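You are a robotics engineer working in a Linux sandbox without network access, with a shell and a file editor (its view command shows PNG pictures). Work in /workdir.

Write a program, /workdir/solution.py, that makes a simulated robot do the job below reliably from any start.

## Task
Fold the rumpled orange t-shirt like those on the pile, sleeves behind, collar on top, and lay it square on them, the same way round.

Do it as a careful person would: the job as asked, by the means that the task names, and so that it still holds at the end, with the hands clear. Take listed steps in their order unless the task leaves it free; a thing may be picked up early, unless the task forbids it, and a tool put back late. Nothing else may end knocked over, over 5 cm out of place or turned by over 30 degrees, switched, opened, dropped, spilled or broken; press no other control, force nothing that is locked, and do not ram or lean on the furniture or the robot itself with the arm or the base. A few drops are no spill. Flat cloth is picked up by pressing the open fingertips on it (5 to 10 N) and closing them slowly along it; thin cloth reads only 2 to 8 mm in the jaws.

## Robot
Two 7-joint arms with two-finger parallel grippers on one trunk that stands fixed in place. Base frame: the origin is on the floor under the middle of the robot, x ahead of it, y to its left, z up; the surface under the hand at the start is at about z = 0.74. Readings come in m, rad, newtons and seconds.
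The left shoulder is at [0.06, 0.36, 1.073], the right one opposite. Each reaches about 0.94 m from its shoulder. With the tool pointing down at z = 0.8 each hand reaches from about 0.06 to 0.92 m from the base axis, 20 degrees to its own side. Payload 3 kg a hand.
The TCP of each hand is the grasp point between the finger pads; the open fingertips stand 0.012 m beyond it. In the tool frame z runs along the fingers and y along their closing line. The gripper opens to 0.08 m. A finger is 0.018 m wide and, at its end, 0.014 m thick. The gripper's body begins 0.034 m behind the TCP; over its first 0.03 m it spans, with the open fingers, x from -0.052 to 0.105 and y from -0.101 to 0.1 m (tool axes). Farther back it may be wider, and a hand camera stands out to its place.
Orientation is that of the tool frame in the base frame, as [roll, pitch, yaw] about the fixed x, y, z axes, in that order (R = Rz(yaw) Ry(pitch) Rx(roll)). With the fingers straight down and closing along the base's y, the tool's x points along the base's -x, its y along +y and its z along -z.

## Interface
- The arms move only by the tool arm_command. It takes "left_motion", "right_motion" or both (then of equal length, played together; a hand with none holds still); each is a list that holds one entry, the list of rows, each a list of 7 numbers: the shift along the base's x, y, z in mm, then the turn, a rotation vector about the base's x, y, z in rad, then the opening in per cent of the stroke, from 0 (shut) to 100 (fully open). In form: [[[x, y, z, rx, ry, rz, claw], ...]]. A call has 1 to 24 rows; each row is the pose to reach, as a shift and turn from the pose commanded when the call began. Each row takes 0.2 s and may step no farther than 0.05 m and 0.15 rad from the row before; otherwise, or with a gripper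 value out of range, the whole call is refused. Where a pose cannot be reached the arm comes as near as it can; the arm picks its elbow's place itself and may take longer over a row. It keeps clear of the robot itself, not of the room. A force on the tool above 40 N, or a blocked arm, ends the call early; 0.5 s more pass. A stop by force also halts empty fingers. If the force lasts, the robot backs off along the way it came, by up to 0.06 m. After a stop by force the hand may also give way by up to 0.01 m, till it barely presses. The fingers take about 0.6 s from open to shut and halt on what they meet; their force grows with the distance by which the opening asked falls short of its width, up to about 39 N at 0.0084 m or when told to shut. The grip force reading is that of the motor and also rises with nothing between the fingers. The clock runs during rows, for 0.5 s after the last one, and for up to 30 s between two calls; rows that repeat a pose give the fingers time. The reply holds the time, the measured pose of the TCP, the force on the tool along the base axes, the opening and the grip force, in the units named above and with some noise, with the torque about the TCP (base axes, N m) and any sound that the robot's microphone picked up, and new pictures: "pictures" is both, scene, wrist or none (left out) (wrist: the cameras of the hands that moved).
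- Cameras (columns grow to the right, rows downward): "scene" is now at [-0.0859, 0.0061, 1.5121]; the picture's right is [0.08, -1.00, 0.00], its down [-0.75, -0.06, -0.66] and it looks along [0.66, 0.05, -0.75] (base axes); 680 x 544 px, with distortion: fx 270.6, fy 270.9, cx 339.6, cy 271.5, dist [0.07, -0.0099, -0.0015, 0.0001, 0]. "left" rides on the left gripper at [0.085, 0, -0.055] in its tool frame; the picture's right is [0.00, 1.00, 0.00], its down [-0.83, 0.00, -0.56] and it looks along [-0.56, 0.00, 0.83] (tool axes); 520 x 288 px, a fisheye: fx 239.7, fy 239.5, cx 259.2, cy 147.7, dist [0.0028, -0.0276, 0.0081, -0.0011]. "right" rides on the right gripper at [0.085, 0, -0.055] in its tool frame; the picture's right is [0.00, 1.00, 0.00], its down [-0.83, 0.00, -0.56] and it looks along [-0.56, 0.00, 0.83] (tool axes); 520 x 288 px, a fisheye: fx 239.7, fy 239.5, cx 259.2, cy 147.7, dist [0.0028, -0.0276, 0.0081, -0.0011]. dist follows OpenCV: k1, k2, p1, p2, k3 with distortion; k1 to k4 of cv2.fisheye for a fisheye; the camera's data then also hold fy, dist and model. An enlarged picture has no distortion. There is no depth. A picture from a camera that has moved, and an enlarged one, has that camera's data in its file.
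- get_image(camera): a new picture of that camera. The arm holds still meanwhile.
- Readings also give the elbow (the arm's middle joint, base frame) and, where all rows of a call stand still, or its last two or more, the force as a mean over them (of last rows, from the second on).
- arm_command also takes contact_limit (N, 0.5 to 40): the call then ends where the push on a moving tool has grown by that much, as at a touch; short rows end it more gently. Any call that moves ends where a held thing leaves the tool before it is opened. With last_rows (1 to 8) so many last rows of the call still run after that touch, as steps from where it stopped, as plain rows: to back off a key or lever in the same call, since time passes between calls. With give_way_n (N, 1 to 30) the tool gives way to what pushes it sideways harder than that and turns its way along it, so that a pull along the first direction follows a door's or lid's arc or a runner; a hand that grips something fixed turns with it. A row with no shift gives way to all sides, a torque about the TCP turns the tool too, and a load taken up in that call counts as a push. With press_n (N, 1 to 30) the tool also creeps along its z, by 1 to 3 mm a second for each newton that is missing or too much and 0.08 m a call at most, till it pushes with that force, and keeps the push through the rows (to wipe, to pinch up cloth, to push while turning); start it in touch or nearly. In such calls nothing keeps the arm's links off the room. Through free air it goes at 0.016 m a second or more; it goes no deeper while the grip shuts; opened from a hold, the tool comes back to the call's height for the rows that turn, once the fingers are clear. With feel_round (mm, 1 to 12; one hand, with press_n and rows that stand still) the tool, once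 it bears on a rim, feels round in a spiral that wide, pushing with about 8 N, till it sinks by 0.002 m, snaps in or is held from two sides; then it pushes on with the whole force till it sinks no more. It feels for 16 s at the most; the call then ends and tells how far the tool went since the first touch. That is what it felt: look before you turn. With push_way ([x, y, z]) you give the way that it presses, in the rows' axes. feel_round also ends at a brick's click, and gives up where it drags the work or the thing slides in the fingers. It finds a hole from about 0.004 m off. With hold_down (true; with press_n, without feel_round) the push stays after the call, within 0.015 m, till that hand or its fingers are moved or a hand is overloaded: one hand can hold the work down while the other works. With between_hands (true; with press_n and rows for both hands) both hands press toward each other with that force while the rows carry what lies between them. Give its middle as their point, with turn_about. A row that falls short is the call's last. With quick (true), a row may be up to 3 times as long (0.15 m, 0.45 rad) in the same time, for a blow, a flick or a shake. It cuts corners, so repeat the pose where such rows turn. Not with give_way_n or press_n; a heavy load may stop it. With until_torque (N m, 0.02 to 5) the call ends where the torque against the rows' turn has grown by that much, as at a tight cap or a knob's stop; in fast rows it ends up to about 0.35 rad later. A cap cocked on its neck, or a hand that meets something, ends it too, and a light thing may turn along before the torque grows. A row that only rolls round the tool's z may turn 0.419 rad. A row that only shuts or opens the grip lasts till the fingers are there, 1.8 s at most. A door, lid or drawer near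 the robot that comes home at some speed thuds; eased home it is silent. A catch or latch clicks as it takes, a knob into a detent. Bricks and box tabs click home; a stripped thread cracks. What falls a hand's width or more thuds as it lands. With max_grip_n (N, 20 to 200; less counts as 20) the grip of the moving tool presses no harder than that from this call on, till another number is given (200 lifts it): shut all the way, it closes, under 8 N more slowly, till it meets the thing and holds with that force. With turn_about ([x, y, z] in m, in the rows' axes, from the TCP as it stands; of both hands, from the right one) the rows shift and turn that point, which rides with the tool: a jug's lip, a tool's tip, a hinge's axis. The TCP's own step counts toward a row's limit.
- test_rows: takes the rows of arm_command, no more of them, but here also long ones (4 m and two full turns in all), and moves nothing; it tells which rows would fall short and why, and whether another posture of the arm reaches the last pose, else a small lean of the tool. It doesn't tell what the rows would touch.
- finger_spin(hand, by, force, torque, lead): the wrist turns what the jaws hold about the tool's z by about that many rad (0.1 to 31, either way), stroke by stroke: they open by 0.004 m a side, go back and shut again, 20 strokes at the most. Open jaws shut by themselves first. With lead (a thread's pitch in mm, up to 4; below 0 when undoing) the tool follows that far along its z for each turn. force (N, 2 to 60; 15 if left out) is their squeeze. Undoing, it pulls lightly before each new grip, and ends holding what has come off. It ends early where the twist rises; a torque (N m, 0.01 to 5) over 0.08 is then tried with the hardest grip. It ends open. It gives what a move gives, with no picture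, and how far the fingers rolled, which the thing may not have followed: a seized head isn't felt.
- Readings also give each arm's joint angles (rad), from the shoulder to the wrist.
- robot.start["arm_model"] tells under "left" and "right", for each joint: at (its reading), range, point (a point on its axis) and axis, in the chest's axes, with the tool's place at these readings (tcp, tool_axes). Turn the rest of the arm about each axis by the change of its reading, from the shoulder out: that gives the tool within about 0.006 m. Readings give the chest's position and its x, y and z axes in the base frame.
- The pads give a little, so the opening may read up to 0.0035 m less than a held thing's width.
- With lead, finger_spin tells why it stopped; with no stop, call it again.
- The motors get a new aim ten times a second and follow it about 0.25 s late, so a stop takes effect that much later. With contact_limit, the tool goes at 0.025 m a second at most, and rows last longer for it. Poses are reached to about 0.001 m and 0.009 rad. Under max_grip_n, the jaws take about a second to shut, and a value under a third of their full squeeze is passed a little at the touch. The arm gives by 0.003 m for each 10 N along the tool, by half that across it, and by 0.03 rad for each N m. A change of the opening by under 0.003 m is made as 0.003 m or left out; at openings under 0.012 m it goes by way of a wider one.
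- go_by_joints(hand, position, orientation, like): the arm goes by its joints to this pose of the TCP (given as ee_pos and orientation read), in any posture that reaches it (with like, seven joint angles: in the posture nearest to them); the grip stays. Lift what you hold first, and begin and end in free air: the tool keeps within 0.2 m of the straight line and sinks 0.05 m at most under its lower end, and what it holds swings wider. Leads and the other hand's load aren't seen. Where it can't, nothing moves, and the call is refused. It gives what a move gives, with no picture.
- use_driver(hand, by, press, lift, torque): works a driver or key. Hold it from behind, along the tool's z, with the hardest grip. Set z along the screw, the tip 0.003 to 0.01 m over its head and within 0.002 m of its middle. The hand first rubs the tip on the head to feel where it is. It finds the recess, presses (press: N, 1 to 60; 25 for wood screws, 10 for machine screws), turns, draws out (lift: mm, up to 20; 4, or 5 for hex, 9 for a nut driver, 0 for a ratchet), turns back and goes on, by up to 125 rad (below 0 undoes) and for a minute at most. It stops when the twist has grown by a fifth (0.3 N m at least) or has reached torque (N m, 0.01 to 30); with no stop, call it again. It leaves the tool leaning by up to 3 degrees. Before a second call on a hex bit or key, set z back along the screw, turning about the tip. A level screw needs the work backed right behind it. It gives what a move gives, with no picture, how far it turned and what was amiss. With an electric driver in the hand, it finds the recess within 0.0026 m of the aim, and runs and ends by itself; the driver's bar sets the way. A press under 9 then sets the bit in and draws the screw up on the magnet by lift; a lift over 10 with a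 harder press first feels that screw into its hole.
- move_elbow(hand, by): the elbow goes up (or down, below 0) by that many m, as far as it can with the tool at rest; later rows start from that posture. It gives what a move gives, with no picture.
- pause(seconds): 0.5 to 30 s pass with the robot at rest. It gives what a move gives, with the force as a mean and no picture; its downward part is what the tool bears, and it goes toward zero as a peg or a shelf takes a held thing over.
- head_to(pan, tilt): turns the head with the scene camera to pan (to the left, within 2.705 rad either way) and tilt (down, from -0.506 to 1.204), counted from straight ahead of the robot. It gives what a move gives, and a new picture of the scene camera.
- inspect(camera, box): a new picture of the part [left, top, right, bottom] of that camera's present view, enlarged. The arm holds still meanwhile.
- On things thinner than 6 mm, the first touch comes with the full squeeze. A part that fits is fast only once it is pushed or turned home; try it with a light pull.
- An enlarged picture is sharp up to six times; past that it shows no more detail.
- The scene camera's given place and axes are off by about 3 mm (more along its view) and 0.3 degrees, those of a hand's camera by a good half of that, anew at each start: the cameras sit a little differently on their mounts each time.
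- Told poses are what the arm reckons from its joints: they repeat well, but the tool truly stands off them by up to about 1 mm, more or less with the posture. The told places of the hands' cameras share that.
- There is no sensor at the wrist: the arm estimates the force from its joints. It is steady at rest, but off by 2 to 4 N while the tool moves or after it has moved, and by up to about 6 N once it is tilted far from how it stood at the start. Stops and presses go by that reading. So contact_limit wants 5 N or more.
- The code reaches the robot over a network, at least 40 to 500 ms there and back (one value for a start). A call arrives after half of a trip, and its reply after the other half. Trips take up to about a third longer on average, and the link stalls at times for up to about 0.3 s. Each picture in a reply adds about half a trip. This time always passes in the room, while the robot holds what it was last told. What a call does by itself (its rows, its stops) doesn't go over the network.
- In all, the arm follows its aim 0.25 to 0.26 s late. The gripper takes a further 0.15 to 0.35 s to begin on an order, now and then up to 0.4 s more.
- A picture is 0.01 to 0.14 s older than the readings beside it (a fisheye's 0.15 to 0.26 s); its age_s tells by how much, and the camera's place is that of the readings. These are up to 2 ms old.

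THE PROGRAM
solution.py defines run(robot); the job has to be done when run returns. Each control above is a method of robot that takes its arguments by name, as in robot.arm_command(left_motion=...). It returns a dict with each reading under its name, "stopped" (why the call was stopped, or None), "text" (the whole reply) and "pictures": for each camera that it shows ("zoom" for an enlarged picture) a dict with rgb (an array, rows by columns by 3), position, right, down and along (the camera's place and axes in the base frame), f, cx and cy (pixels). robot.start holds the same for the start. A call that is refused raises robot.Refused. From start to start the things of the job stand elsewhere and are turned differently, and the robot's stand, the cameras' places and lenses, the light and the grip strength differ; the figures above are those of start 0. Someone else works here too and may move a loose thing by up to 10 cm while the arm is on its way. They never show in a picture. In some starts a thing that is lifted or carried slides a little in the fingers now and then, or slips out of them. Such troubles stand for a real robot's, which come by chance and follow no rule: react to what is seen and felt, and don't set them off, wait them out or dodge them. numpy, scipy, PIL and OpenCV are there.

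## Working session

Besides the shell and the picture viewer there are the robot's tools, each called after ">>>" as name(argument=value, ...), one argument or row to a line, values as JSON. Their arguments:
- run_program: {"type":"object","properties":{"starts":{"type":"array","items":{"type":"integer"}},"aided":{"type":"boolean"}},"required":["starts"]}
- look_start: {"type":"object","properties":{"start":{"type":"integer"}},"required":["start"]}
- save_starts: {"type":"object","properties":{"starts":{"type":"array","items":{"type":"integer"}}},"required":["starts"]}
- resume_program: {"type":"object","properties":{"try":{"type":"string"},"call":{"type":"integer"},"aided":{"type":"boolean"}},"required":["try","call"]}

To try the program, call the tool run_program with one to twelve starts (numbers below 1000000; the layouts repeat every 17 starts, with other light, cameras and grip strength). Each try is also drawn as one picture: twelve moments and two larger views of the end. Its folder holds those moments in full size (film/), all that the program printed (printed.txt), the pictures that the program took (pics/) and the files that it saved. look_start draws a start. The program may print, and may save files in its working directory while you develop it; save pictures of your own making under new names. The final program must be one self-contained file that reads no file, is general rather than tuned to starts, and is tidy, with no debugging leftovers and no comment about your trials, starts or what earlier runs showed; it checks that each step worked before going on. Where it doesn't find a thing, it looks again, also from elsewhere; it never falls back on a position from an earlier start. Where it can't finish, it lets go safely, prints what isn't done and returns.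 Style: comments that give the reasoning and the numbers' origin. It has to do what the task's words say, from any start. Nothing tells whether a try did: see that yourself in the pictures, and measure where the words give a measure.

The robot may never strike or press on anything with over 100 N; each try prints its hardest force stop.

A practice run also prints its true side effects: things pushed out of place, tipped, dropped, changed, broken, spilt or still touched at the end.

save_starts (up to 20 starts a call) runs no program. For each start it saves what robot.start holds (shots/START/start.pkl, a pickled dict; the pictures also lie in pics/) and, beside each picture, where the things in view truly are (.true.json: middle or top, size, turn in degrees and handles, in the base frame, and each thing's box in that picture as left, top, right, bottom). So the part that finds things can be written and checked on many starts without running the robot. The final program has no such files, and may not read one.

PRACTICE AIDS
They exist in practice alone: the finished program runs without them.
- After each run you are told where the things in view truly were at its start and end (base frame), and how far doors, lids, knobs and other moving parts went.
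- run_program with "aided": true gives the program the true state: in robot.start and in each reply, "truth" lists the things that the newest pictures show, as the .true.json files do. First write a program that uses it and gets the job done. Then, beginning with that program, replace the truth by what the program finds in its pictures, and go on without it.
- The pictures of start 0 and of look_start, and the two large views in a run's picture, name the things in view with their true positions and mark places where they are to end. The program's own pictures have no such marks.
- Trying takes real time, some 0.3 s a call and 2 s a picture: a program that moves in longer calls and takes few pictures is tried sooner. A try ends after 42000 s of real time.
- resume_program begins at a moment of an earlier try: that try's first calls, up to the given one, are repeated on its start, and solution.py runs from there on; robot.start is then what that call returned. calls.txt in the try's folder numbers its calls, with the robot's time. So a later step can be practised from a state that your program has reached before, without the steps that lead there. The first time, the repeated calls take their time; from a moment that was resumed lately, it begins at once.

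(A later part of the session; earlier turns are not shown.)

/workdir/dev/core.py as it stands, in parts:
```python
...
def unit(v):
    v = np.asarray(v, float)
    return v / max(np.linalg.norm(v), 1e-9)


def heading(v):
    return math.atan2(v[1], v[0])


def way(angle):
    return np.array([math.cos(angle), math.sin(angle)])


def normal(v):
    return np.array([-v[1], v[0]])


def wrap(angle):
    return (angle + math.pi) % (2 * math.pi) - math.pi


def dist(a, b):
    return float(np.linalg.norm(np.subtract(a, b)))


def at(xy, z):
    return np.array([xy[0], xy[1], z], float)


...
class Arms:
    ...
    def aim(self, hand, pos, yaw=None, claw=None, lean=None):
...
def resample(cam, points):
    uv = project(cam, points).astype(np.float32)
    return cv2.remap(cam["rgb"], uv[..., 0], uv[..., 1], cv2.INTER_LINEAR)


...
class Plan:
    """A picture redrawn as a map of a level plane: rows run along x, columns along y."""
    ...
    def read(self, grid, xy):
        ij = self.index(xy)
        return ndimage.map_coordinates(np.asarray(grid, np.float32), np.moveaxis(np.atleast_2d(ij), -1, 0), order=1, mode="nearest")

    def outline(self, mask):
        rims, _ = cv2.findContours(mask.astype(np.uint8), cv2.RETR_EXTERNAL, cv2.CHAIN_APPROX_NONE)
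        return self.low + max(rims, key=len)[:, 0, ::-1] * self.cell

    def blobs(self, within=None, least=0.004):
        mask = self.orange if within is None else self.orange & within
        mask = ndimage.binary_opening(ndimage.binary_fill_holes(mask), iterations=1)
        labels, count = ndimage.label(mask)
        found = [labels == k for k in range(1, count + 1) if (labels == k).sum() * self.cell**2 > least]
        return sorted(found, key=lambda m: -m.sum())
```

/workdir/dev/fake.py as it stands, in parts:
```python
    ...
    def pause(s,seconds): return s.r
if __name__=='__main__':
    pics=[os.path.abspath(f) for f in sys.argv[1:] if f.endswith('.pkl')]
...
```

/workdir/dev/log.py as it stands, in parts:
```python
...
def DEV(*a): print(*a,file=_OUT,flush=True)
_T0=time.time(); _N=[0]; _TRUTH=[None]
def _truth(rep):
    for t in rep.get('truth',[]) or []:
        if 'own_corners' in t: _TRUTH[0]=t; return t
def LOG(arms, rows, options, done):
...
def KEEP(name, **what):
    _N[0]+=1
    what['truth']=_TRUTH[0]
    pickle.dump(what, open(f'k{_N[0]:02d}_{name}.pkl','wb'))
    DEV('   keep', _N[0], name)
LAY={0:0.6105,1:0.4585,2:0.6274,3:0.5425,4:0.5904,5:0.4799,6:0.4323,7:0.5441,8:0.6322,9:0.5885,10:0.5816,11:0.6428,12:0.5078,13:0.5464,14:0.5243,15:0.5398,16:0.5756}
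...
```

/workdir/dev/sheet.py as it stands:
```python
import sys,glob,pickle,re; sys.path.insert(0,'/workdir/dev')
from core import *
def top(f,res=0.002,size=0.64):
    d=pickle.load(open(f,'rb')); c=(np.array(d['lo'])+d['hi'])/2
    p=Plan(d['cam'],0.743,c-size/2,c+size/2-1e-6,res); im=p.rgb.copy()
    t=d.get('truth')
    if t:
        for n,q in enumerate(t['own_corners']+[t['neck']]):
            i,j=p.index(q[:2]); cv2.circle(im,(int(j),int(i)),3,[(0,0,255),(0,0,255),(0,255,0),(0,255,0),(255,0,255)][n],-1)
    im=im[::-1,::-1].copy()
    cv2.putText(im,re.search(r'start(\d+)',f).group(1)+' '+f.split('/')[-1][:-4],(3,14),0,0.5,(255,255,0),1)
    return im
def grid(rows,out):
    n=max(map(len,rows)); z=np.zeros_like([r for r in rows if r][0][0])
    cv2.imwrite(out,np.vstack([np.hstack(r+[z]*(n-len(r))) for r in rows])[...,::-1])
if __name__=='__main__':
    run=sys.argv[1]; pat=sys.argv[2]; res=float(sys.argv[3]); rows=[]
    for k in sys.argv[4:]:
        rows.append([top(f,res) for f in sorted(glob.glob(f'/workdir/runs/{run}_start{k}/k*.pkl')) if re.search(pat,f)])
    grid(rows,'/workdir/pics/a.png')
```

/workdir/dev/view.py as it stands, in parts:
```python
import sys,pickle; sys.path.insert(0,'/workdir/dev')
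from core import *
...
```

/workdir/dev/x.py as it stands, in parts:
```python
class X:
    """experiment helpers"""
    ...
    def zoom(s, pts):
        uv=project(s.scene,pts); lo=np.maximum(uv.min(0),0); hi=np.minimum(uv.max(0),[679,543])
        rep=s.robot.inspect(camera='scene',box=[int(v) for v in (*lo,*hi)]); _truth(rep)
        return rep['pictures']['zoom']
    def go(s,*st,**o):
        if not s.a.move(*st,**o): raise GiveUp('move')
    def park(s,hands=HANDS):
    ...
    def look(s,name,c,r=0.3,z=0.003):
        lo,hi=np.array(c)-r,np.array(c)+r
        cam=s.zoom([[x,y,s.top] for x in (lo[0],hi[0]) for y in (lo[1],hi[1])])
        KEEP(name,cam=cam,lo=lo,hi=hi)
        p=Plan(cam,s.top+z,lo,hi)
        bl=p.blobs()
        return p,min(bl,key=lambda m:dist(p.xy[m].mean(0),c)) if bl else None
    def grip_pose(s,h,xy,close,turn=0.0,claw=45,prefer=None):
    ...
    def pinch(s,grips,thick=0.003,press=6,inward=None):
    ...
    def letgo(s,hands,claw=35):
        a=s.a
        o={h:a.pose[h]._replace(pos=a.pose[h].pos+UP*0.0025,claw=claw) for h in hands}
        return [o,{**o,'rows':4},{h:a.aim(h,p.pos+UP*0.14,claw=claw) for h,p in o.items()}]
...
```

View /workdir/pics/a.png

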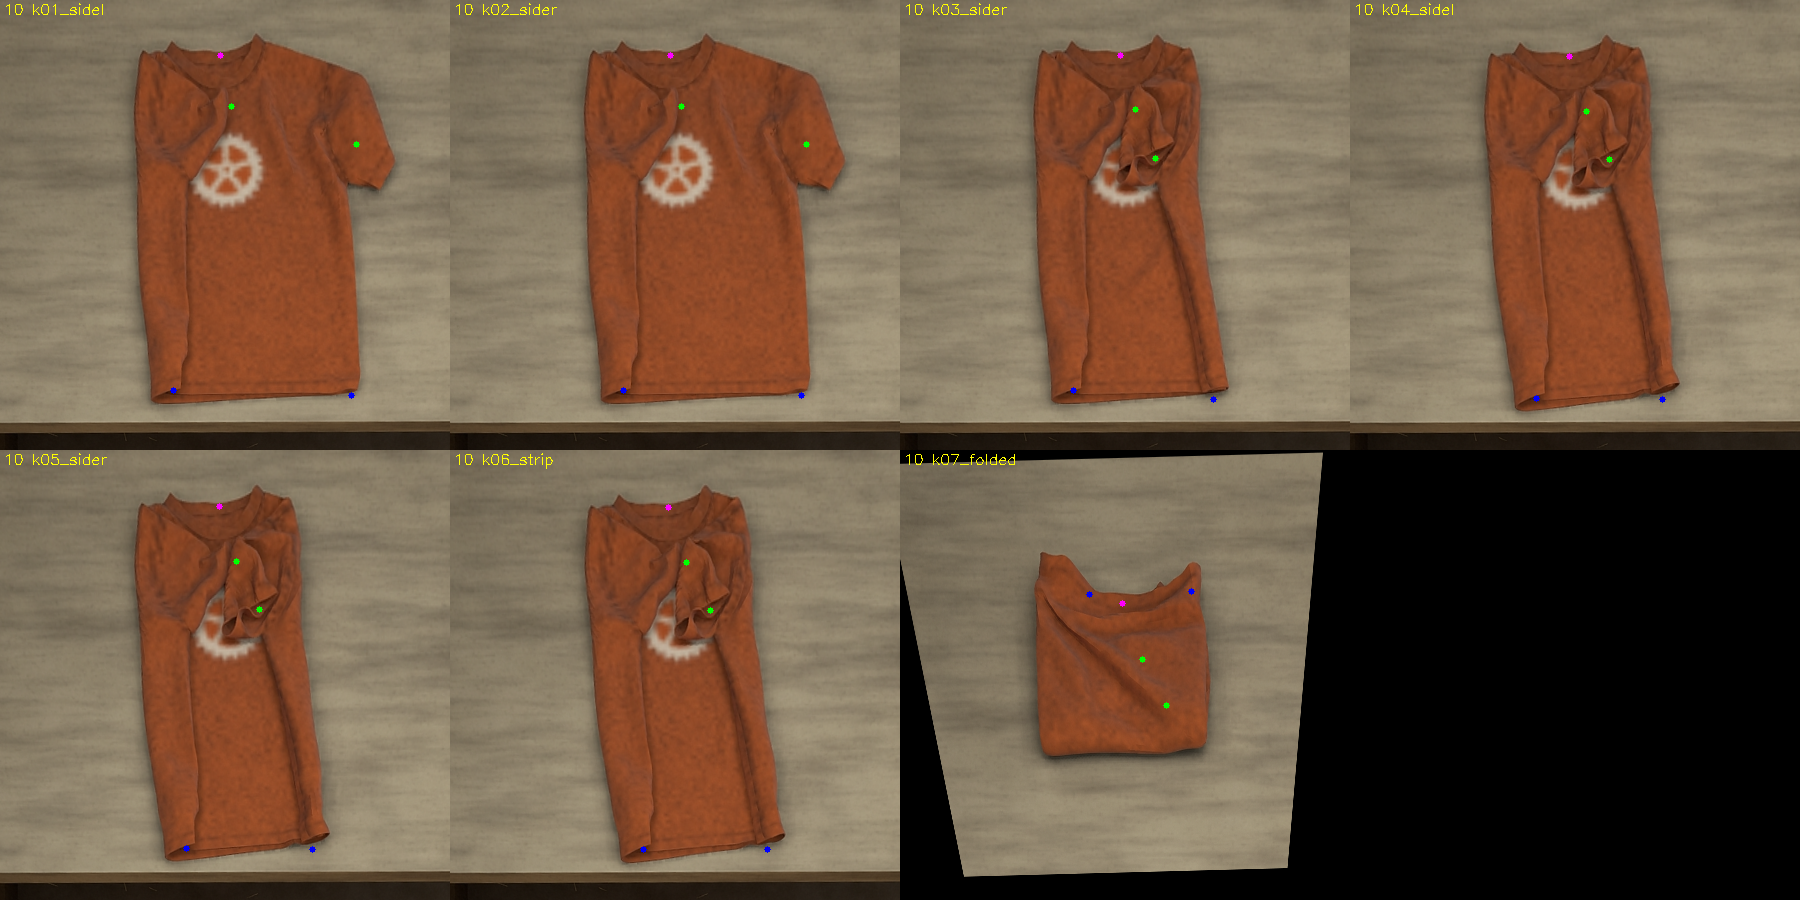

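```bash
cd /workdir; tail -2 runs/007_start10/calls.txt; cat > dev/e2.py <<'E'
def run(robot):
    s=X(robot,10); a=s.a; h='right'
    PC=np.array([0.588,-0.36]); D=way(math.radians(-23)); N=normal(D); PT=0.782-0.74
    F=np.array([0.545,0.060]); d=np.array([1.0,0]); n=normal(d); turn=heading(D)
    def snap(name):
        p=a.pose[h].pos
        KEEP(name,cam=s.zoom([[p[0]+i*0.12,p[1]+j*0.2,z] for i in(-1,1) for j in(-1,1) for z in(0.74,p[2]+0.08)]))
    Z=s.floor+PT
    if V in 'AE':
        g=s.grip_pose(h,F+d*(0.014 if V=='A' else 0.03),0.0 if V=='A' else math.pi/2,turn,claw=60)
        s.pinch({h:g},thick=0.016,inward={h:d})
        y=g.yaw+turn; P=lambda t,z,y=y:{h:a.aim(h,at(PC+D*t,z),y)}
        p=a.pose[h].pos
        s.go({h:a.aim(h,p+[0.04,0,0.10])},{h:a.aim(h,p+[0.14,0,0.21])},{h:a.aim(h,p+[0.17,0,0.30])},P(0.11,Z+0.25))
        snap('hang')
        s.go(P(0.11,Z+0.20),P(0.07,Z+0.16),P(-0.03,Z+0.08),P(-0.08,Z+0.03),P(-0.092,Z+0.015))
        snap('laid')
    if V=='B':
        G=np.array([0.645,-0.028])
        g=s.grip_pose(h,G,math.pi/2,turn,claw=60)
        s.pinch({h:g},thick=0.016,inward={h:n})
        y=g.yaw+turn; P=lambda t,z,y=y:{h:a.aim(h,at(PC-N*t,z),y)}
        s.go({h:a.aim(h,at(G+[0.005,-0.03],Z+0.03))},{**P(-0.15,Z+0.05),'step':0.03},P(-0.08,Z+0.05))
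        snap('hang')
        s.go({**P(0.03,Z+0.035),'step':0.03},{**P(0.075,Z+0.015),'step':0.03})
        snap('laid')
    if V=='C':
        dg=unit(d*0.229+n*0.189); DG=unit(D*0.229+N*0.189)
        g=s.grip_pose(h,F-n*0.098+dg*0.025,heading(dg)+math.pi/2,turn,claw=80)
        s.pinch({h:g},thick=0.012)
        y=g.yaw+turn; P=lambda t,z,y=y:{h:a.aim(h,at(PC+DG*t,z),y)}
        p=a.pose[h].pos
        s.go({h:a.aim(h,p+at(dg*0.04,0.12))},{h:a.aim(h,p+at(dg*0.14,0.25))},{h:a.aim(h,p+at(dg*0.17,0.35))},P(0.14,Z+0.31))
        snap('hang')
        s.go(P(0.14,Z+0.26),P(0.08,Z+0.19),P(-0.04,Z+0.09),P(-0.10,Z+0.035),P(-0.122,Z+0.012))
        snap('laid')
    s.go(*s.letgo([h],45)); s.park([h])
    s.look('end',PC,0.2,0.055)
E
mk(){ (cat dev/core.py dev/log.py dev/x.py dev/e2.py; echo "V='$1'") > solution.py; }; for v in C B A; do mk $v; python3 dev/fake.py 10; done
```

```text
93 197.8 s arm_command
94 197.9 s inspect
===== 10
===== 10
===== 10
```

>>> resume_program(
  try="007_start10",
  call=94,
  aided=true,
)

```text
start 10: the program ran to its end; ended at 219 s after 12 calls; force stops 0; side effects: none; picture: runs/008_start10/film.png
truly, at the start (base frame, m): orange t-shirt middle [0.588, -0.052, 0.768], its own corners (two of the hem, then the upper outer ends) [[0.571, -0.115, 0.742], [0.658, -0.086, 0.742], [0.685, -0.055, 0.741], [0.506, -0.097, 0.741]], the middle of its top edge [0.607, 0.048, 0.742], 20% lying open; folded orange t-shirt middle [0.588, -0.36, 0.771], turned -113.0 degrees; folded orange t-shirt middle [0.587, -0.351, 0.75], turned -116.0 degrees
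truly, at the end (base frame, m): orange t-shirt middle [0.574, -0.359, 0.802], its own corners (two of the hem, then the upper outer ends) [[0.708, -0.333, 0.783], [0.623, -0.494, 0.769], [0.521, -0.406, 0.81], [0.589, -0.399, 0.822]], the middle of its top edge [0.669, -0.406, 0.808], 25% lying open; folded orange t-shirt middle [0.588, -0.36, 0.771], turned -113.0 degrees; folded orange t-shirt middle [0.587, -0.351, 0.75], turned -116.0 degrees
```

```bash
cd /workdir; sed -i "s/^V='A'/V='B'/" solution.py
```

```text
(no output)
```

>>> resume_program(
  try="007_start10",
  call=94,
  aided=true,
)

```text
start 10: the program ran to its end; ended at 220 s after 12 calls; force stops 0; side effects: none; picture: runs/009_start10/film.png
truly, at the start (base frame, m): orange t-shirt middle [0.588, -0.052, 0.768], its own corners (two of the hem, then the upper outer ends) [[0.571, -0.115, 0.742], [0.658, -0.086, 0.742], [0.685, -0.055, 0.741], [0.506, -0.097, 0.741]], the middle of its top edge [0.607, 0.048, 0.742], 20% lying open; folded orange t-shirt middle [0.588, -0.36, 0.771], turned -113.0 degrees; folded orange t-shirt middle [0.587, -0.351, 0.75], turned -116.0 degrees
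truly, at the end (base frame, m): orange t-shirt middle [0.585, -0.34, 0.787], its own corners (two of the hem, then the upper outer ends) [[0.718, -0.339, 0.771], [0.641, -0.465, 0.785], [0.545, -0.369, 0.802], [0.6, -0.368, 0.798]], the middle of its top edge [0.676, -0.363, 0.783], 28% lying open; folded orange t-shirt middle [0.578, -0.384, 0.771], turned -114.0 degrees; folded orange t-shirt middle [0.582, -0.362, 0.75], turned -117.0 degrees
```

```bash
cd /workdir; sed -i "s/^V='B'/V='C'/" solution.py
```

```text
(no output)
```

>>> resume_program(
  try="007_start10",
  call=94,
  aided=true,
)

```text
start 10: the program ran to its end; ended at 219 s after 12 calls; force stops 0; side effects: none; picture: runs/010_start10/film.png
truly, at the start (base frame, m): orange t-shirt middle [0.588, -0.052, 0.768], its own corners (two of the hem, then the upper outer ends) [[0.571, -0.115, 0.742], [0.658, -0.086, 0.742], [0.685, -0.055, 0.741], [0.506, -0.097, 0.741]], the middle of its top edge [0.607, 0.048, 0.742], 20% lying open; folded orange t-shirt middle [0.588, -0.36, 0.771], turned -113.0 degrees; folded orange t-shirt middle [0.587, -0.351, 0.75], turned -116.0 degrees
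truly, at the end (base frame, m): orange t-shirt middle [0.583, -0.36, 0.793], its own corners (two of the hem, then the upper outer ends) [[0.737, -0.321, 0.76], [0.596, -0.415, 0.785], [0.523, -0.388, 0.823], [0.733, -0.259, 0.75]], the middle of its top edge [0.642, -0.388, 0.783], 32% lying open; folded orange t-shirt middle [0.588, -0.36, 0.771], turned -113.0 degrees; folded orange t-shirt middle [0.587, -0.351, 0.75], turned -116.0 degrees
```

```bash
cd /workdir; cat > dev/raw.py <<'E'
import sys,glob,pickle,re,cv2,numpy as np
def raw(f,w=560):
    im=pickle.load(open(f,'rb'))['cam']['rgb']; k=min(w/im.shape[1],w*0.8/im.shape[0])
    im=cv2.resize(im,None,fx=k,fy=k,interpolation=cv2.INTER_AREA); out=np.zeros((int(w*0.8)+1,w+1,3),np.uint8); out[:im.shape[0],:im.shape[1]]=im
    cv2.putText(out,f.split('/')[-2]+' '+f.split('/')[-1][:-4],(3,14),0,0.5,(255,255,0),1); return out
if __name__=='__main__':
    sys.path.insert(0,'/workdir/dev'); from sheet import grid
    pat=sys.argv[1]; w=int(sys.argv[2])
    grid([[raw(f,w) for f in sorted(glob.glob(f'/workdir/runs/{r}/k*.pkl')) if re.search(pat,f)] for r in sys.argv[3:]],'/workdir/pics/a.png')
E
python3 dev/raw.py . 520 008_start10 009_start10 010_start10; for r in 008 009 010; do grep -A1 thickness runs/${r}_start10/full.txt | cut -c1-150; done
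```

```text
   thickness {'right': np.float64(9.6)}
[499s t=207.9] 6 rows   | r [0.5676, 0.0603, 0.7626] err=1 yaw=1.57 lean=0.01 F=[-0.7, -0.1, -0.4] gap=0.0047 g=22.9 q=[0.6, 0.8, 0.1, 1.7, -0.1, 0.6,
   thickness {'right': np.float64(11.1)}
[57s t=208.1] 6 rows   | r [0.6451, -0.0196, 0.7636] err=0 yaw=3.15 lean=0.00 F=[-1.5, -1.1, 0.4] gap=0.0053 g=5.8 q=[0.4, 0.8, 0.1, 1.7, -0.1, 0.7, -
   thickness {'right': np.float64(8.2)}
[81s t=206.9] 6 rows   | r [0.5587, -0.0138, 0.7604] err=0 yaw=0.69 lean=0.00 F=[0.3, 0.0, -0.1] gap=0.0077 g=23.3 q=[0.6, 0.7, 0.1, 2.0, -0.1, 0.5, -
```

View /workdir/pics/a.png

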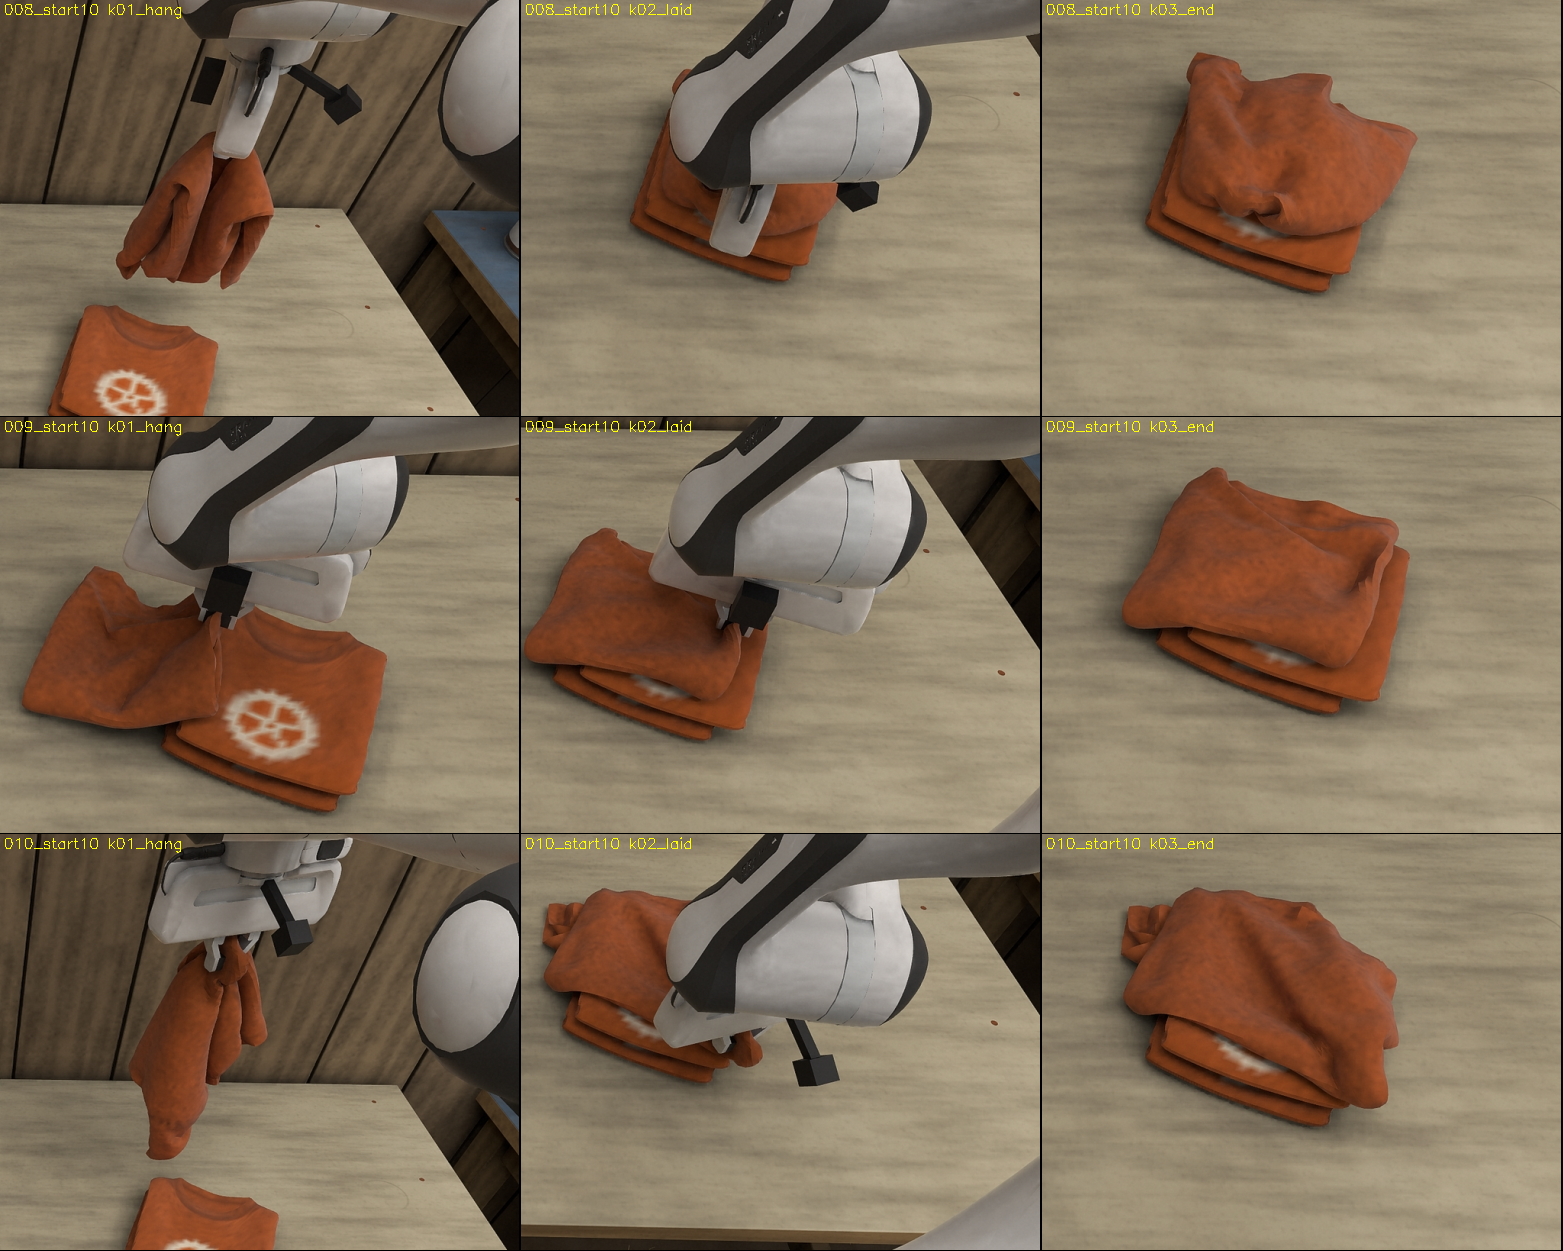

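```bash
cd /workdir; python3 - <<'E'
s=open('dev/log.py').read()
s=s.replace("def _truth(rep):\n","_PILE=[None]\ndef _truth(rep):\n    p=[(t['centre'][:2],t['yaw'],t['tilt']) for t in rep.get('truth',[]) or [] if 'yaw' in t and 'folded' in t['name']]\n    if p: _PILE[0]=p\n")
s=s.replace("    what['truth']=_TRUTH[0]\n","    what['truth']=_TRUTH[0]; what['pile']=_PILE[0]\n").replace("DEV('   keep', _N[0], name)","DEV('   keep', _N[0], name, _PILE[0])")
open('dev/log.py','w').write(s)
E
cat > dev/e2.py <<'E'
def run(robot):
    s=X(robot,10); a=s.a; h='right'
    PC=np.array([0.588,-0.36]); D=way(math.radians(-23)); N=normal(D); PT=0.782-0.74
    d=np.array([1.0,0]); n=normal(d); turn=heading(D)
    def snap(name):
        KEEP(name,cam=s.zoom([[PC[0]+i*0.16,PC[1]+0.06+j*0.25,z] for i in(-1,1) for j in(-1,1) for z in(0.74,0.9)]))
    Z=s.floor+PT
    G=np.array([0.645,-0.028])
    g=s.grip_pose(h,G,math.pi/2,turn,claw=60,prefer=0)
    g=g._replace(yaw=0.0)
    s.pinch({h:g},thick=0.013,press=9,inward={h:n})
    y=g.yaw+turn; P=lambda t,z,l=0,y=y:{h:a.aim(h,at(PC-N*t,Z+z),y,lean=N*l),'step':0.035}
    s.go({**{h:a.pose[h]},'rows':2},{h:a.aim(h,at(G+[0.005,-0.03],Z+0.03))},P(-0.15,0.06,0.3))
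    path={'A':[(-0.05,0.11),(0.02,0.105),(0.07,0.06),(0.10,0.02)],
          'B':[(-0.09,0.21),(-0.07,0.16),(0.03,0.08),(0.10,0.02)],
          'C':[(-0.05,0.045),(0.02,0.04),(0.07,0.035),(0.10,0.02)]}[V]
    for t,z in path:
        s.go(P(t,z,0.55)); snap('drag')
    s.go(*s.letgo([h],45)); s.park([h])
    s.look('end',PC,0.2,0.055)
E
mk(){ (cat dev/core.py dev/log.py dev/x.py dev/e2.py; echo "V='$1'") > solution.py; }; for v in C B A; do mk $v; python3 dev/fake.py 10; done
```

```text
===== 10
===== 10
===== 10
```

>>> resume_program(
  try="007_start10",
  call=94,
  aided=true,
)

```text
start 10: the program ran to its end; ended at 219 s after 17 calls; force stops 0; side effects: none; picture: runs/011_start10/film.png
truly, at the start (base frame, m): orange t-shirt middle [0.588, -0.052, 0.768], its own corners (two of the hem, then the upper outer ends) [[0.571, -0.115, 0.742], [0.658, -0.086, 0.742], [0.685, -0.055, 0.741], [0.506, -0.097, 0.741]], the middle of its top edge [0.607, 0.048, 0.742], 20% lying open; folded orange t-shirt middle [0.588, -0.36, 0.771], turned -113.0 degrees; folded orange t-shirt middle [0.587, -0.351, 0.75], turned -116.0 degrees
truly, at the end (base frame, m): orange t-shirt middle [0.578, -0.355, 0.795], its own corners (two of the hem, then the upper outer ends) [[0.712, -0.349, 0.782], [0.62, -0.479, 0.778], [0.543, -0.39, 0.81], [0.598, -0.379, 0.798]], the middle of its top edge [0.667, -0.383, 0.783], 30% lying open; folded orange t-shirt middle [0.588, -0.36, 0.771], turned -113.0 degrees; folded orange t-shirt middle [0.587, -0.351, 0.75], turned -116.0 degrees
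```

```bash
cd /workdir; sed -i "s/^V='A'/V='B'/" solution.py
```

```text
(no output)
```

>>> resume_program(
  try="007_start10",
  call=94,
  aided=true,
)

```text
start 10: the program ran to its end; ended at 222 s after 17 calls; force stops 0; side effects: none; picture: runs/012_start10/film.png
truly, at the start (base frame, m): orange t-shirt middle [0.588, -0.052, 0.768], its own corners (two of the hem, then the upper outer ends) [[0.571, -0.115, 0.742], [0.658, -0.086, 0.742], [0.685, -0.055, 0.741], [0.506, -0.097, 0.741]], the middle of its top edge [0.607, 0.048, 0.742], 20% lying open; folded orange t-shirt middle [0.588, -0.36, 0.771], turned -113.0 degrees; folded orange t-shirt middle [0.587, -0.351, 0.75], turned -116.0 degrees
truly, at the end (base frame, m): orange t-shirt middle [0.586, -0.341, 0.789], its own corners (two of the hem, then the upper outer ends) [[0.695, -0.28, 0.75], [0.603, -0.458, 0.785], [0.544, -0.383, 0.811], [0.701, -0.212, 0.751]], the middle of its top edge [0.609, -0.375, 0.783], 33% lying open; folded orange t-shirt middle [0.588, -0.36, 0.771], turned -113.0 degrees; folded orange t-shirt middle [0.587, -0.351, 0.75], turned -116.0 degrees
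```

```bash
cd /workdir; sed -i "s/^V='B'/V='C'/" solution.py
```

```text
(no output)
```

>>> resume_program(
  try="007_start10",
  call=94,
  aided=true,
)

```text
start 10: the program ran to its end; ended at 219 s after 17 calls; force stops 0; side effects: none; picture: runs/013_start10/film.png
truly, at the start (base frame, m): orange t-shirt middle [0.588, -0.052, 0.768], its own corners (two of the hem, then the upper outer ends) [[0.571, -0.115, 0.742], [0.658, -0.086, 0.742], [0.685, -0.055, 0.741], [0.506, -0.097, 0.741]], the middle of its top edge [0.607, 0.048, 0.742], 20% lying open; folded orange t-shirt middle [0.588, -0.36, 0.771], turned -113.0 degrees; folded orange t-shirt middle [0.587, -0.351, 0.75], turned -116.0 degrees
truly, at the end (base frame, m): orange t-shirt middle [0.578, -0.355, 0.791], its own corners (two of the hem, then the upper outer ends) [[0.713, -0.352, 0.781], [0.63, -0.476, 0.784], [0.539, -0.388, 0.804], [0.591, -0.384, 0.796]], the middle of its top edge [0.669, -0.381, 0.783], 30% lying open; folded orange t-shirt middle [0.577, -0.389, 0.771], turned -114.0 degrees; folded orange t-shirt middle [0.585, -0.356, 0.75], turned -116.0 degrees
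```

```bash
cd /workdir; python3 dev/raw.py . 380 011_start10 012_start10 013_start10; for r in 011 012 013; do grep -A1 thickness runs/${r}_start10/full.txt | cut -c1-150; grep 'keep\|!!' runs/${r}_start10/full.txt; done
```

```text
   thickness {'right': np.float64(7.6)}
[81s t=206.8] 6 rows   | r [0.6462, -0.0172, 0.7605] err=1 yaw=-0.00 lean=0.01 F=[0.7, -2.9, 6.1] gap=0.0071 g=9.7 q=[0.5, 0.8, -0.0, 1.6, 0.0, 0.6, 0
   keep 1 drag [([0.588, -0.36], -113.0, 0), ([0.587, -0.351], -116.0, 0)]
   keep 2 drag [([0.588, -0.36], -113.0, 0), ([0.587, -0.351], -116.0, 0)]
   keep 3 drag [([0.588, -0.36], -113.0, 0), ([0.587, -0.351], -116.0, 0)]
   keep 4 drag [([0.588, -0.36], -113.0, 0), ([0.587, -0.351], -116.0, 0)]
   keep 5 end [([0.588, -0.36], -113.0, 0), ([0.587, -0.351], -116.0, 0)]
   thickness {'right': np.float64(7.4)}
[84s t=206.8] 6 rows   | r [0.6463, -0.0171, 0.7607] err=1 yaw=-0.00 lean=0.01 F=[0.9, -2.1, 7.0] gap=0.0065 g=16.3 q=[0.5, 0.8, -0.0, 1.6, 0.0, 0.6, 
   keep 1 drag [([0.588, -0.36], -113.0, 0), ([0.587, -0.351], -116.0, 0)]
   keep 2 drag [([0.588, -0.36], -113.0, 0), ([0.587, -0.351], -116.0, 0)]
   keep 3 drag [([0.588, -0.36], -113.0, 0), ([0.587, -0.351], -116.0, 0)]
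   keep 4 drag [([0.588, -0.36], -113.0, 0), ([0.587, -0.351], -116.0, 0)]
   keep 5 end [([0.588, -0.36], -113.0, 0), ([0.587, -0.351], -116.0, 0)]
   thickness {'right': np.float64(7.6)}
[76s t=206.8] 6 rows   | r [0.6462, -0.0172, 0.7605] err=1 yaw=-0.00 lean=0.01 F=[0.7, -2.9, 6.1] gap=0.0071 g=9.7 q=[0.5, 0.8, -0.0, 1.6, 0.0, 0.6, 0
   keep 1 drag [([0.588, -0.36], -113.0, 0), ([0.587, -0.351], -116.0, 0)]
   keep 2 drag [([0.588, -0.36], -113.0, 0), ([0.587, -0.351], -116.0, 0)]
   keep 3 drag [([0.583, -0.374], -114.0, 0), ([0.585, -0.356], -116.0, 0)]
   keep 4 drag [([0.577, -0.389], -114.0, 0), ([0.585, -0.356], -116.0, 0)]
   keep 5 end [([0.577, -0.389], -114.0, 0), ([0.585, -0.356], -116.0, 0)]
```

View /workdir/pics/a.png

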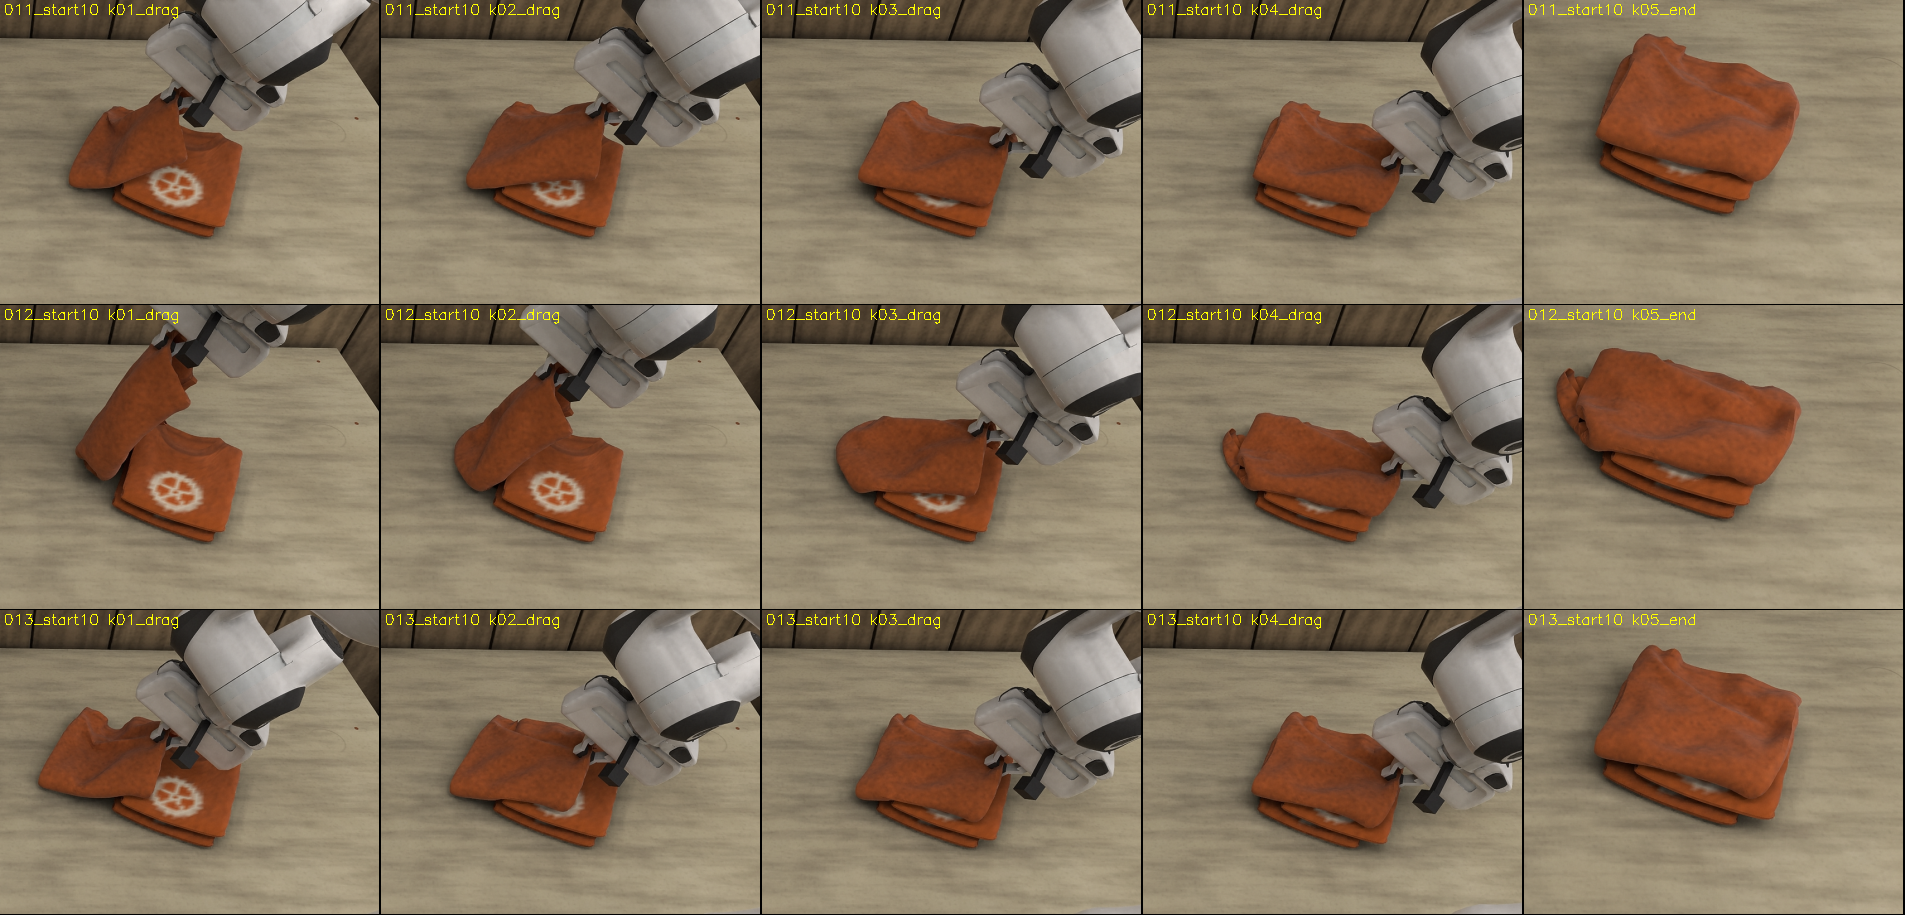

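```bash
cd /workdir; cat > dev/endview.py <<'E'
import sys,pickle; sys.path.insert(0,'/workdir/dev')
from core import *
def endview(f,z=0.795,res=0.0008,size=0.34,pile=None):
    d=pickle.load(open(f,'rb')); pile=pile or d['pile'][0]
    c=np.array(pile[0]); D=way(math.radians(pile[1]+90)); N=normal(D)
    t=np.arange(size/2,-size/2,-res); V,U=np.meshgrid(t,t,indexing='ij')
    im=resample(d['cam'],np.dstack([c+V[...,None]*D+U[...,None]*N,np.full(V.shape,z)]))
    px=lambda u,v:(int((size/2-u)/res),int((size/2-v)/res))
    for m,col in((0,(0,255,255)),(0.025,(0,0,255)),(-0.025,(0,0,255))): cv2.rectangle(im,px(0.0945+m,0.1145+m),px(-0.0945-m,-0.1145-m),col,1)
    t=d.get('truth')
    if t:
        for m,q in enumerate(t['own_corners']+[t['neck']]):
            r=np.array(q[:2])-c; cv2.circle(im,px(r@N,r@D),3,[(0,0,255),(0,0,255),(0,255,0),(0,255,0),(255,0,255)][m],-1)
    cv2.putText(im,f.split('/')[-2]+' '+f.split('/')[-1][:-4]+(f" top {t['top_z']}" if t else ''),(3,14),0,0.5,(255,255,0),1)
    return im
E
python3 - <<'E'
import sys; sys.path.insert(0,'dev')
from endview import *; from sheet import grid
import json
d=pickle.load(open('runs/011_start10/k05_end.pkl','rb'))
j=json.load(open('runs/002_start0/pics/002_zoom.json')); print(j)
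cam={k:np.array(v) if isinstance(v,list) else v for k,v in j.items()}
cam['rgb']=cv2.imread('runs/002_start0/pics/002_zoom.png')[...,::-1].copy()
pickle.dump({'cam':cam,'pile':[([0.529,-0.428],-58.0)]},open('/tmp/p.pkl','wb'))
try: a=[endview('/tmp/p.pkl',0.778)]
except Exception as e: print(e); a=[]
grid([a+[endview('runs/007_start10/k07_folded.pkl',0.752,pile=([0.65,0.06],-90)),endview('runs/011_start10/k05_end.pkl'),endview('runs/013_start10/k05_end.pkl')]],'pics/a.png')
E
```

```text
{'position': [-0.0859, 0.0061, 1.5121], 'right': [0.0767, -0.9971, 0.0], 'down': [-0.7467, -0.0574, -0.6627], 'along': [0.6607, 0.0508, -0.7489], 'f': 1755.3, 'cx': -564.3, 'cy': 137.7, 'age_s': 0.102}
```

View /workdir/pics/a.png

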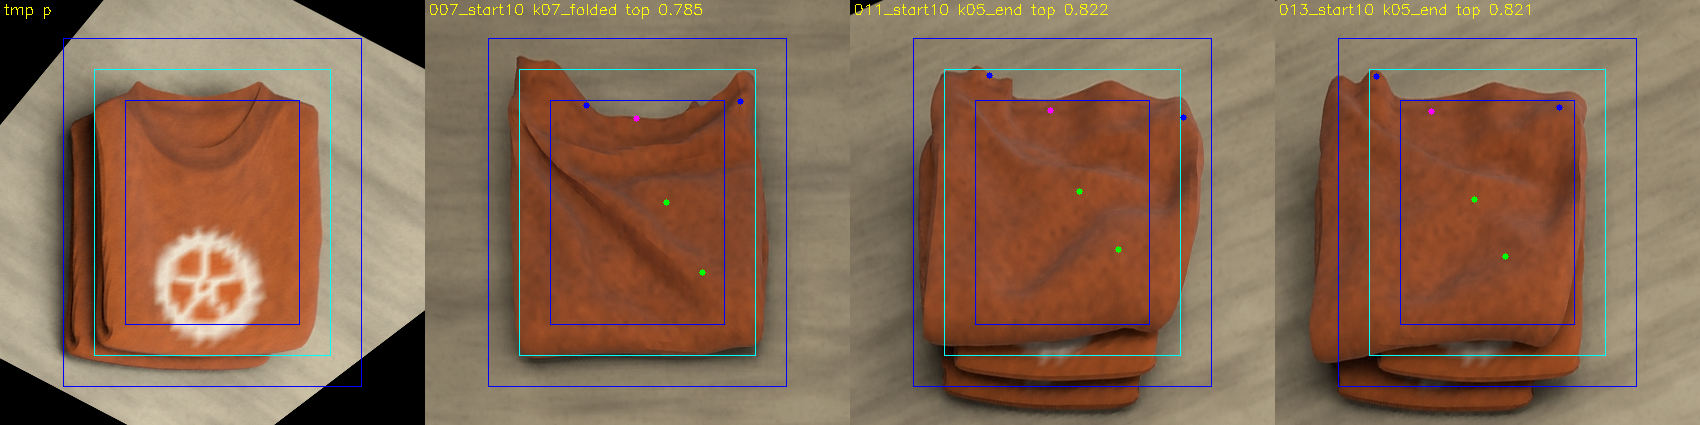

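```bash
cd /workdir; python3 - <<'E'
import sys,pickle,json; sys.path.insert(0,'dev')
from core import *
out=[]
for k in range(17):
    st=pickle.load(open(f'shots/{k}/start.pkl','rb')); cam=st['pictures']['scene']
    t=[a for a in json.load(open(f'shots/{k}/pics/000_scene.true.json'))['things'] if 'yaw' in a][0]
    c=np.array(t['centre'][:2]); D=way(math.radians(t['yaw']+90))
    p=Plan(cam,0.781,c-0.2,c+0.2,0.001)
    m=ndimage.binary_fill_holes(ndimage.binary_closing(p.orange,iterations=2)); hole=ndimage.binary_opening(ndimage.binary_fill_holes(m&~p.orange),iterations=3)
    q=p.xy[hole].mean(0)-c; out.append((q,D))
A=np.vstack([np.stack([D,normal(D)],1) for q,D in out]); b=np.hstack([q for q,D in out]); x=np.linalg.lstsq(A,b,rcond=None)[0]; print(x); print(np.round((b-A@x).reshape(-1,2)*1000).T)
print({h:[(round(j['at'],2),j['range']) for j in st['arm_model'][h]['joints']] if 'joints' in st['arm_model'][h] else st['arm_model'][h].keys() for h in ['left']})
E
```

```text
[-0.05942712  0.00556706]
[[  1.   1. -10.   0.   2.  -8.   2. -11.  -1.   1.   2.  11.  -1.   3.
    3.  -3.  -1.]
 [  2.   4.  -3.  -1.   5.   4.  -7.   1.   5.  -4.   3.   4.  -4.   9.
   -7.  -1.   6.]]
{'left': dict_keys(['at', 'range', 'point', 'axis', 'slides', 'tcp', 'tool_axes'])}
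```

```bash
cd /workdir; python3 - <<'E'
import pickle,numpy as np
st=pickle.load(open('shots/0/start.pkl','rb')); m=st['arm_model']['left']
for k in ('at','range','point','axis'): print(k,np.round(m[k],3).tolist())
print(m['tcp'],m['tool_axes']); print(st['arm_model']['right']['range'])
E
cat > dev/shape.py <<'E'


# ---------------------------------------------------------------- the shirt's outline

class Frame(NamedTuple):
    """Where a shirt lies: u runs across it, v from the hem's middle to the collar."""
    origin: np.ndarray
    angle: float

    def place(self, uv):
        uv = np.asarray(uv, float)
        return self.origin + uv[..., :1] * normal(way(self.angle)) + uv[..., 1:] * way(self.angle)

    def own(self, xy):
        rel = np.asarray(xy) - self.origin
        return np.stack([rel @ normal(way(self.angle)), rel @ way(self.angle)], -1)


def mirrored(half):
    return np.vstack([np.array(half)[::-1] * [-1, 1], half])


def sampled(line, step=0.008):
    line = np.asarray(line, float)
    run = np.r_[0, np.cumsum(np.linalg.norm(np.diff(line, axis=0), axis=1))]
    spots = np.linspace(0, run[-1], int(run[-1] / step) + 1)
    return np.stack([np.interp(spots, run, line[:, k]) for k in (0, 1)], -1)


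COLLAR = [(0.0, 0.419), (0.03, 0.423), (0.047, 0.433), (0.06, 0.421)]
SHOULDER = np.array([0.125, 0.399])
HEM_CORNER = np.array([0.158, 0.0])
ARMPIT = np.array([0.161, 0.25])


class Shape:
    """An outline on the table, with each place's signed distance from it (below zero inside)."""

    def __init__(self, plan, mask):
        self.plan, self.mask = plan, mask
        self.points = plan.xy[mask]
        self.centre = self.points.mean(0)
        self.area = mask.sum() * plan.cell**2
        rim = plan.outline(mask)
        self.rim = sampled(ndimage.gaussian_filter1d(np.vstack([rim, rim[:1]]), 1.5, axis=0, mode="wrap"), 0.003)[:-1]
        outside, inside = ndimage.distance_transform_edt(~mask), ndimage.distance_transform_edt(mask)
        self.field = ndimage.gaussian_filter(np.where(mask, 0.5 - inside, outside - 0.5), 0.8) * plan.cell

    def beyond(self, xy):
        return self.plan.read(self.field, xy)

    def matches(self, line, body, keep=6):
        """The best places of a piece of the cut on this outline, as (misfit, frame)."""
        middle = line.mean(0)

        def misfit(places):
            c, s = np.cos(places[..., 2:3]), np.sin(places[..., 2:3])

            def beyond(uv):
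                u, v = (uv - middle).T
                return self.beyond(np.stack([places[..., 0:1] + v * c - u * s, places[..., 1:2] + v * s + u * c], -1))
            return np.concatenate([beyond(line), np.maximum(beyond(body), 0)], -1)

        anchor = line[len(line) // 2] - middle
        turns = np.arange(0, 2 * math.pi, 0.1)
        spots = self.rim[::2, None] - anchor[0] * normal(way(turns)).T - anchor[1] * way(turns).T
        places = np.dstack([spots, np.broadcast_to(turns, spots.shape[:2])]).reshape(-1, 3)
        cost = np.minimum(np.abs(misfit(places)), 0.02).mean(-1)
        found = []
        for _ in range(keep):
            first = places[np.argmin(cost)]
            cost[(np.linalg.norm(places[:, :2] - first[:2], axis=1) < 0.03) & (abs(wrap(places[:, 2] - first[2])) < 0.4)] = 1
            fit = optimize.least_squares(lambda p: misfit(p[None])[0], first, loss="soft_l1", f_scale=0.003,
                                         x_scale=[1, 1, 5], diff_step=1e-3, max_nfev=25)
            frame = Frame(fit.x[:2], float(wrap(fit.x[2])))
            found.append((float(np.abs(fit.fun).sum() / len(line)), frame._replace(origin=frame.place(-middle))))
        return sorted(found, key=lambda f: f[0])
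E
cat > dev/t2.py <<'E'
import sys,glob,pickle,re,time
exec(open('/workdir/dev/core.py').read()+open('/workdir/dev/shape.py').read())
sys.path.insert(0,'/workdir/dev')
from sheet import grid
def load(f,cell=0.002):
    d=pickle.load(open(f,'rb')); c=(np.array(d['lo'])+d['hi'])/2
    p=Plan(d['cam'],0.743,c-0.34,c+0.34-1e-6,cell); return Shape(p,p.blobs()[0]),d['truth']
YOKE=sampled(mirrored(COLLAR+[tuple(SHOULDER)]),0.005)
YB=mirrored([(0.05,0.38),(0.11,0.35),(0.05,0.31)])
HEM=sampled(mirrored([tuple(HEM_CORNER),(0.16,0.12)]))
HB=mirrored([(0.05,0.04),(0.12,0.06),(0.05,0.14)])
if __name__=='__main__':
  ims=[]
  for f in sorted(glob.glob('/workdir/runs/004_*/k*.pkl')):
    if not re.search('rope|two|end',f): continue
    s,t=load(f); t0=time.time()
    y=s.matches(YOKE,YB); h=s.matches(HEM,HB)
    neck=np.array(t['neck'][:2]); hem=np.array(t['own_corners'])[:2,:2]
    ok=[dist(fr.place([0,0.419]),neck)<0.025 for c,fr in y]
    print(f[14:-4],f'{s.area:.3f}','yoke',[(round(c*1000,1),int(o)) for (c,_),o in zip(y[:2],ok)],'true',[round(c*1000,1) for (c,_),o in zip(y,ok) if o][:1],'hem',round(h[0][0]*1000,1),int(dist(h[0][1].origin,hem.mean(0))<0.03),f'{time.time()-t0:.1f}s')
E
python3 dev/t2.py
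```

```text
at [0.172, 0.047, 0.081, 1.959, -0.005, 1.135, 0.256]
range [[-2.862, 2.862], [-1.728, 1.728], [-2.862, 2.862], [0.105, 3.037], [-2.862, 2.862], [-0.576, 3.124], [-3.648, 2.077]]
point [[0.06, 0.36, 0.0], [0.06, 0.36, 0.0], [0.075, 0.358, 0.316], [0.154, 0.337, 0.312], [0.525, 0.24, 0.225], [0.525, 0.24, 0.225], [0.61, 0.218, 0.118]]
axis [[0.0, 0.0, -1.0], [0.171, 0.985, 0.0], [-0.046, 0.008, -0.999], [0.25, 0.968, -0.004], [-0.877, 0.229, 0.422], [0.252, 0.968, 0.0], [-0.001, -0.0, 1.0]]
[0.6104, 0.2184, 0.0176] [[-1.0, -0.0005, -0.0006], [-0.0005, 1.0, 0.0002], [0.0006, 0.0002, -1.0]]
[[-2.86234, 2.86234], [-1.72788, 1.72788], [-2.86234, 2.86234], [0.10472, 3.03687], [-2.86234, 2.86234], [-0.57596, 3.12414], [-3.64774, 2.07694]]Traceback (most recent call last):
  File "/workdir/dev/t2.py", line 17, in <module>
    y=s.matches(YOKE,YB); h=s.matches(HEM,HB)
  File "<string>", line 291, in matches
  File "<string>", line 31, in way
TypeError: only length-1 arrays can be converted to Python scalars
```

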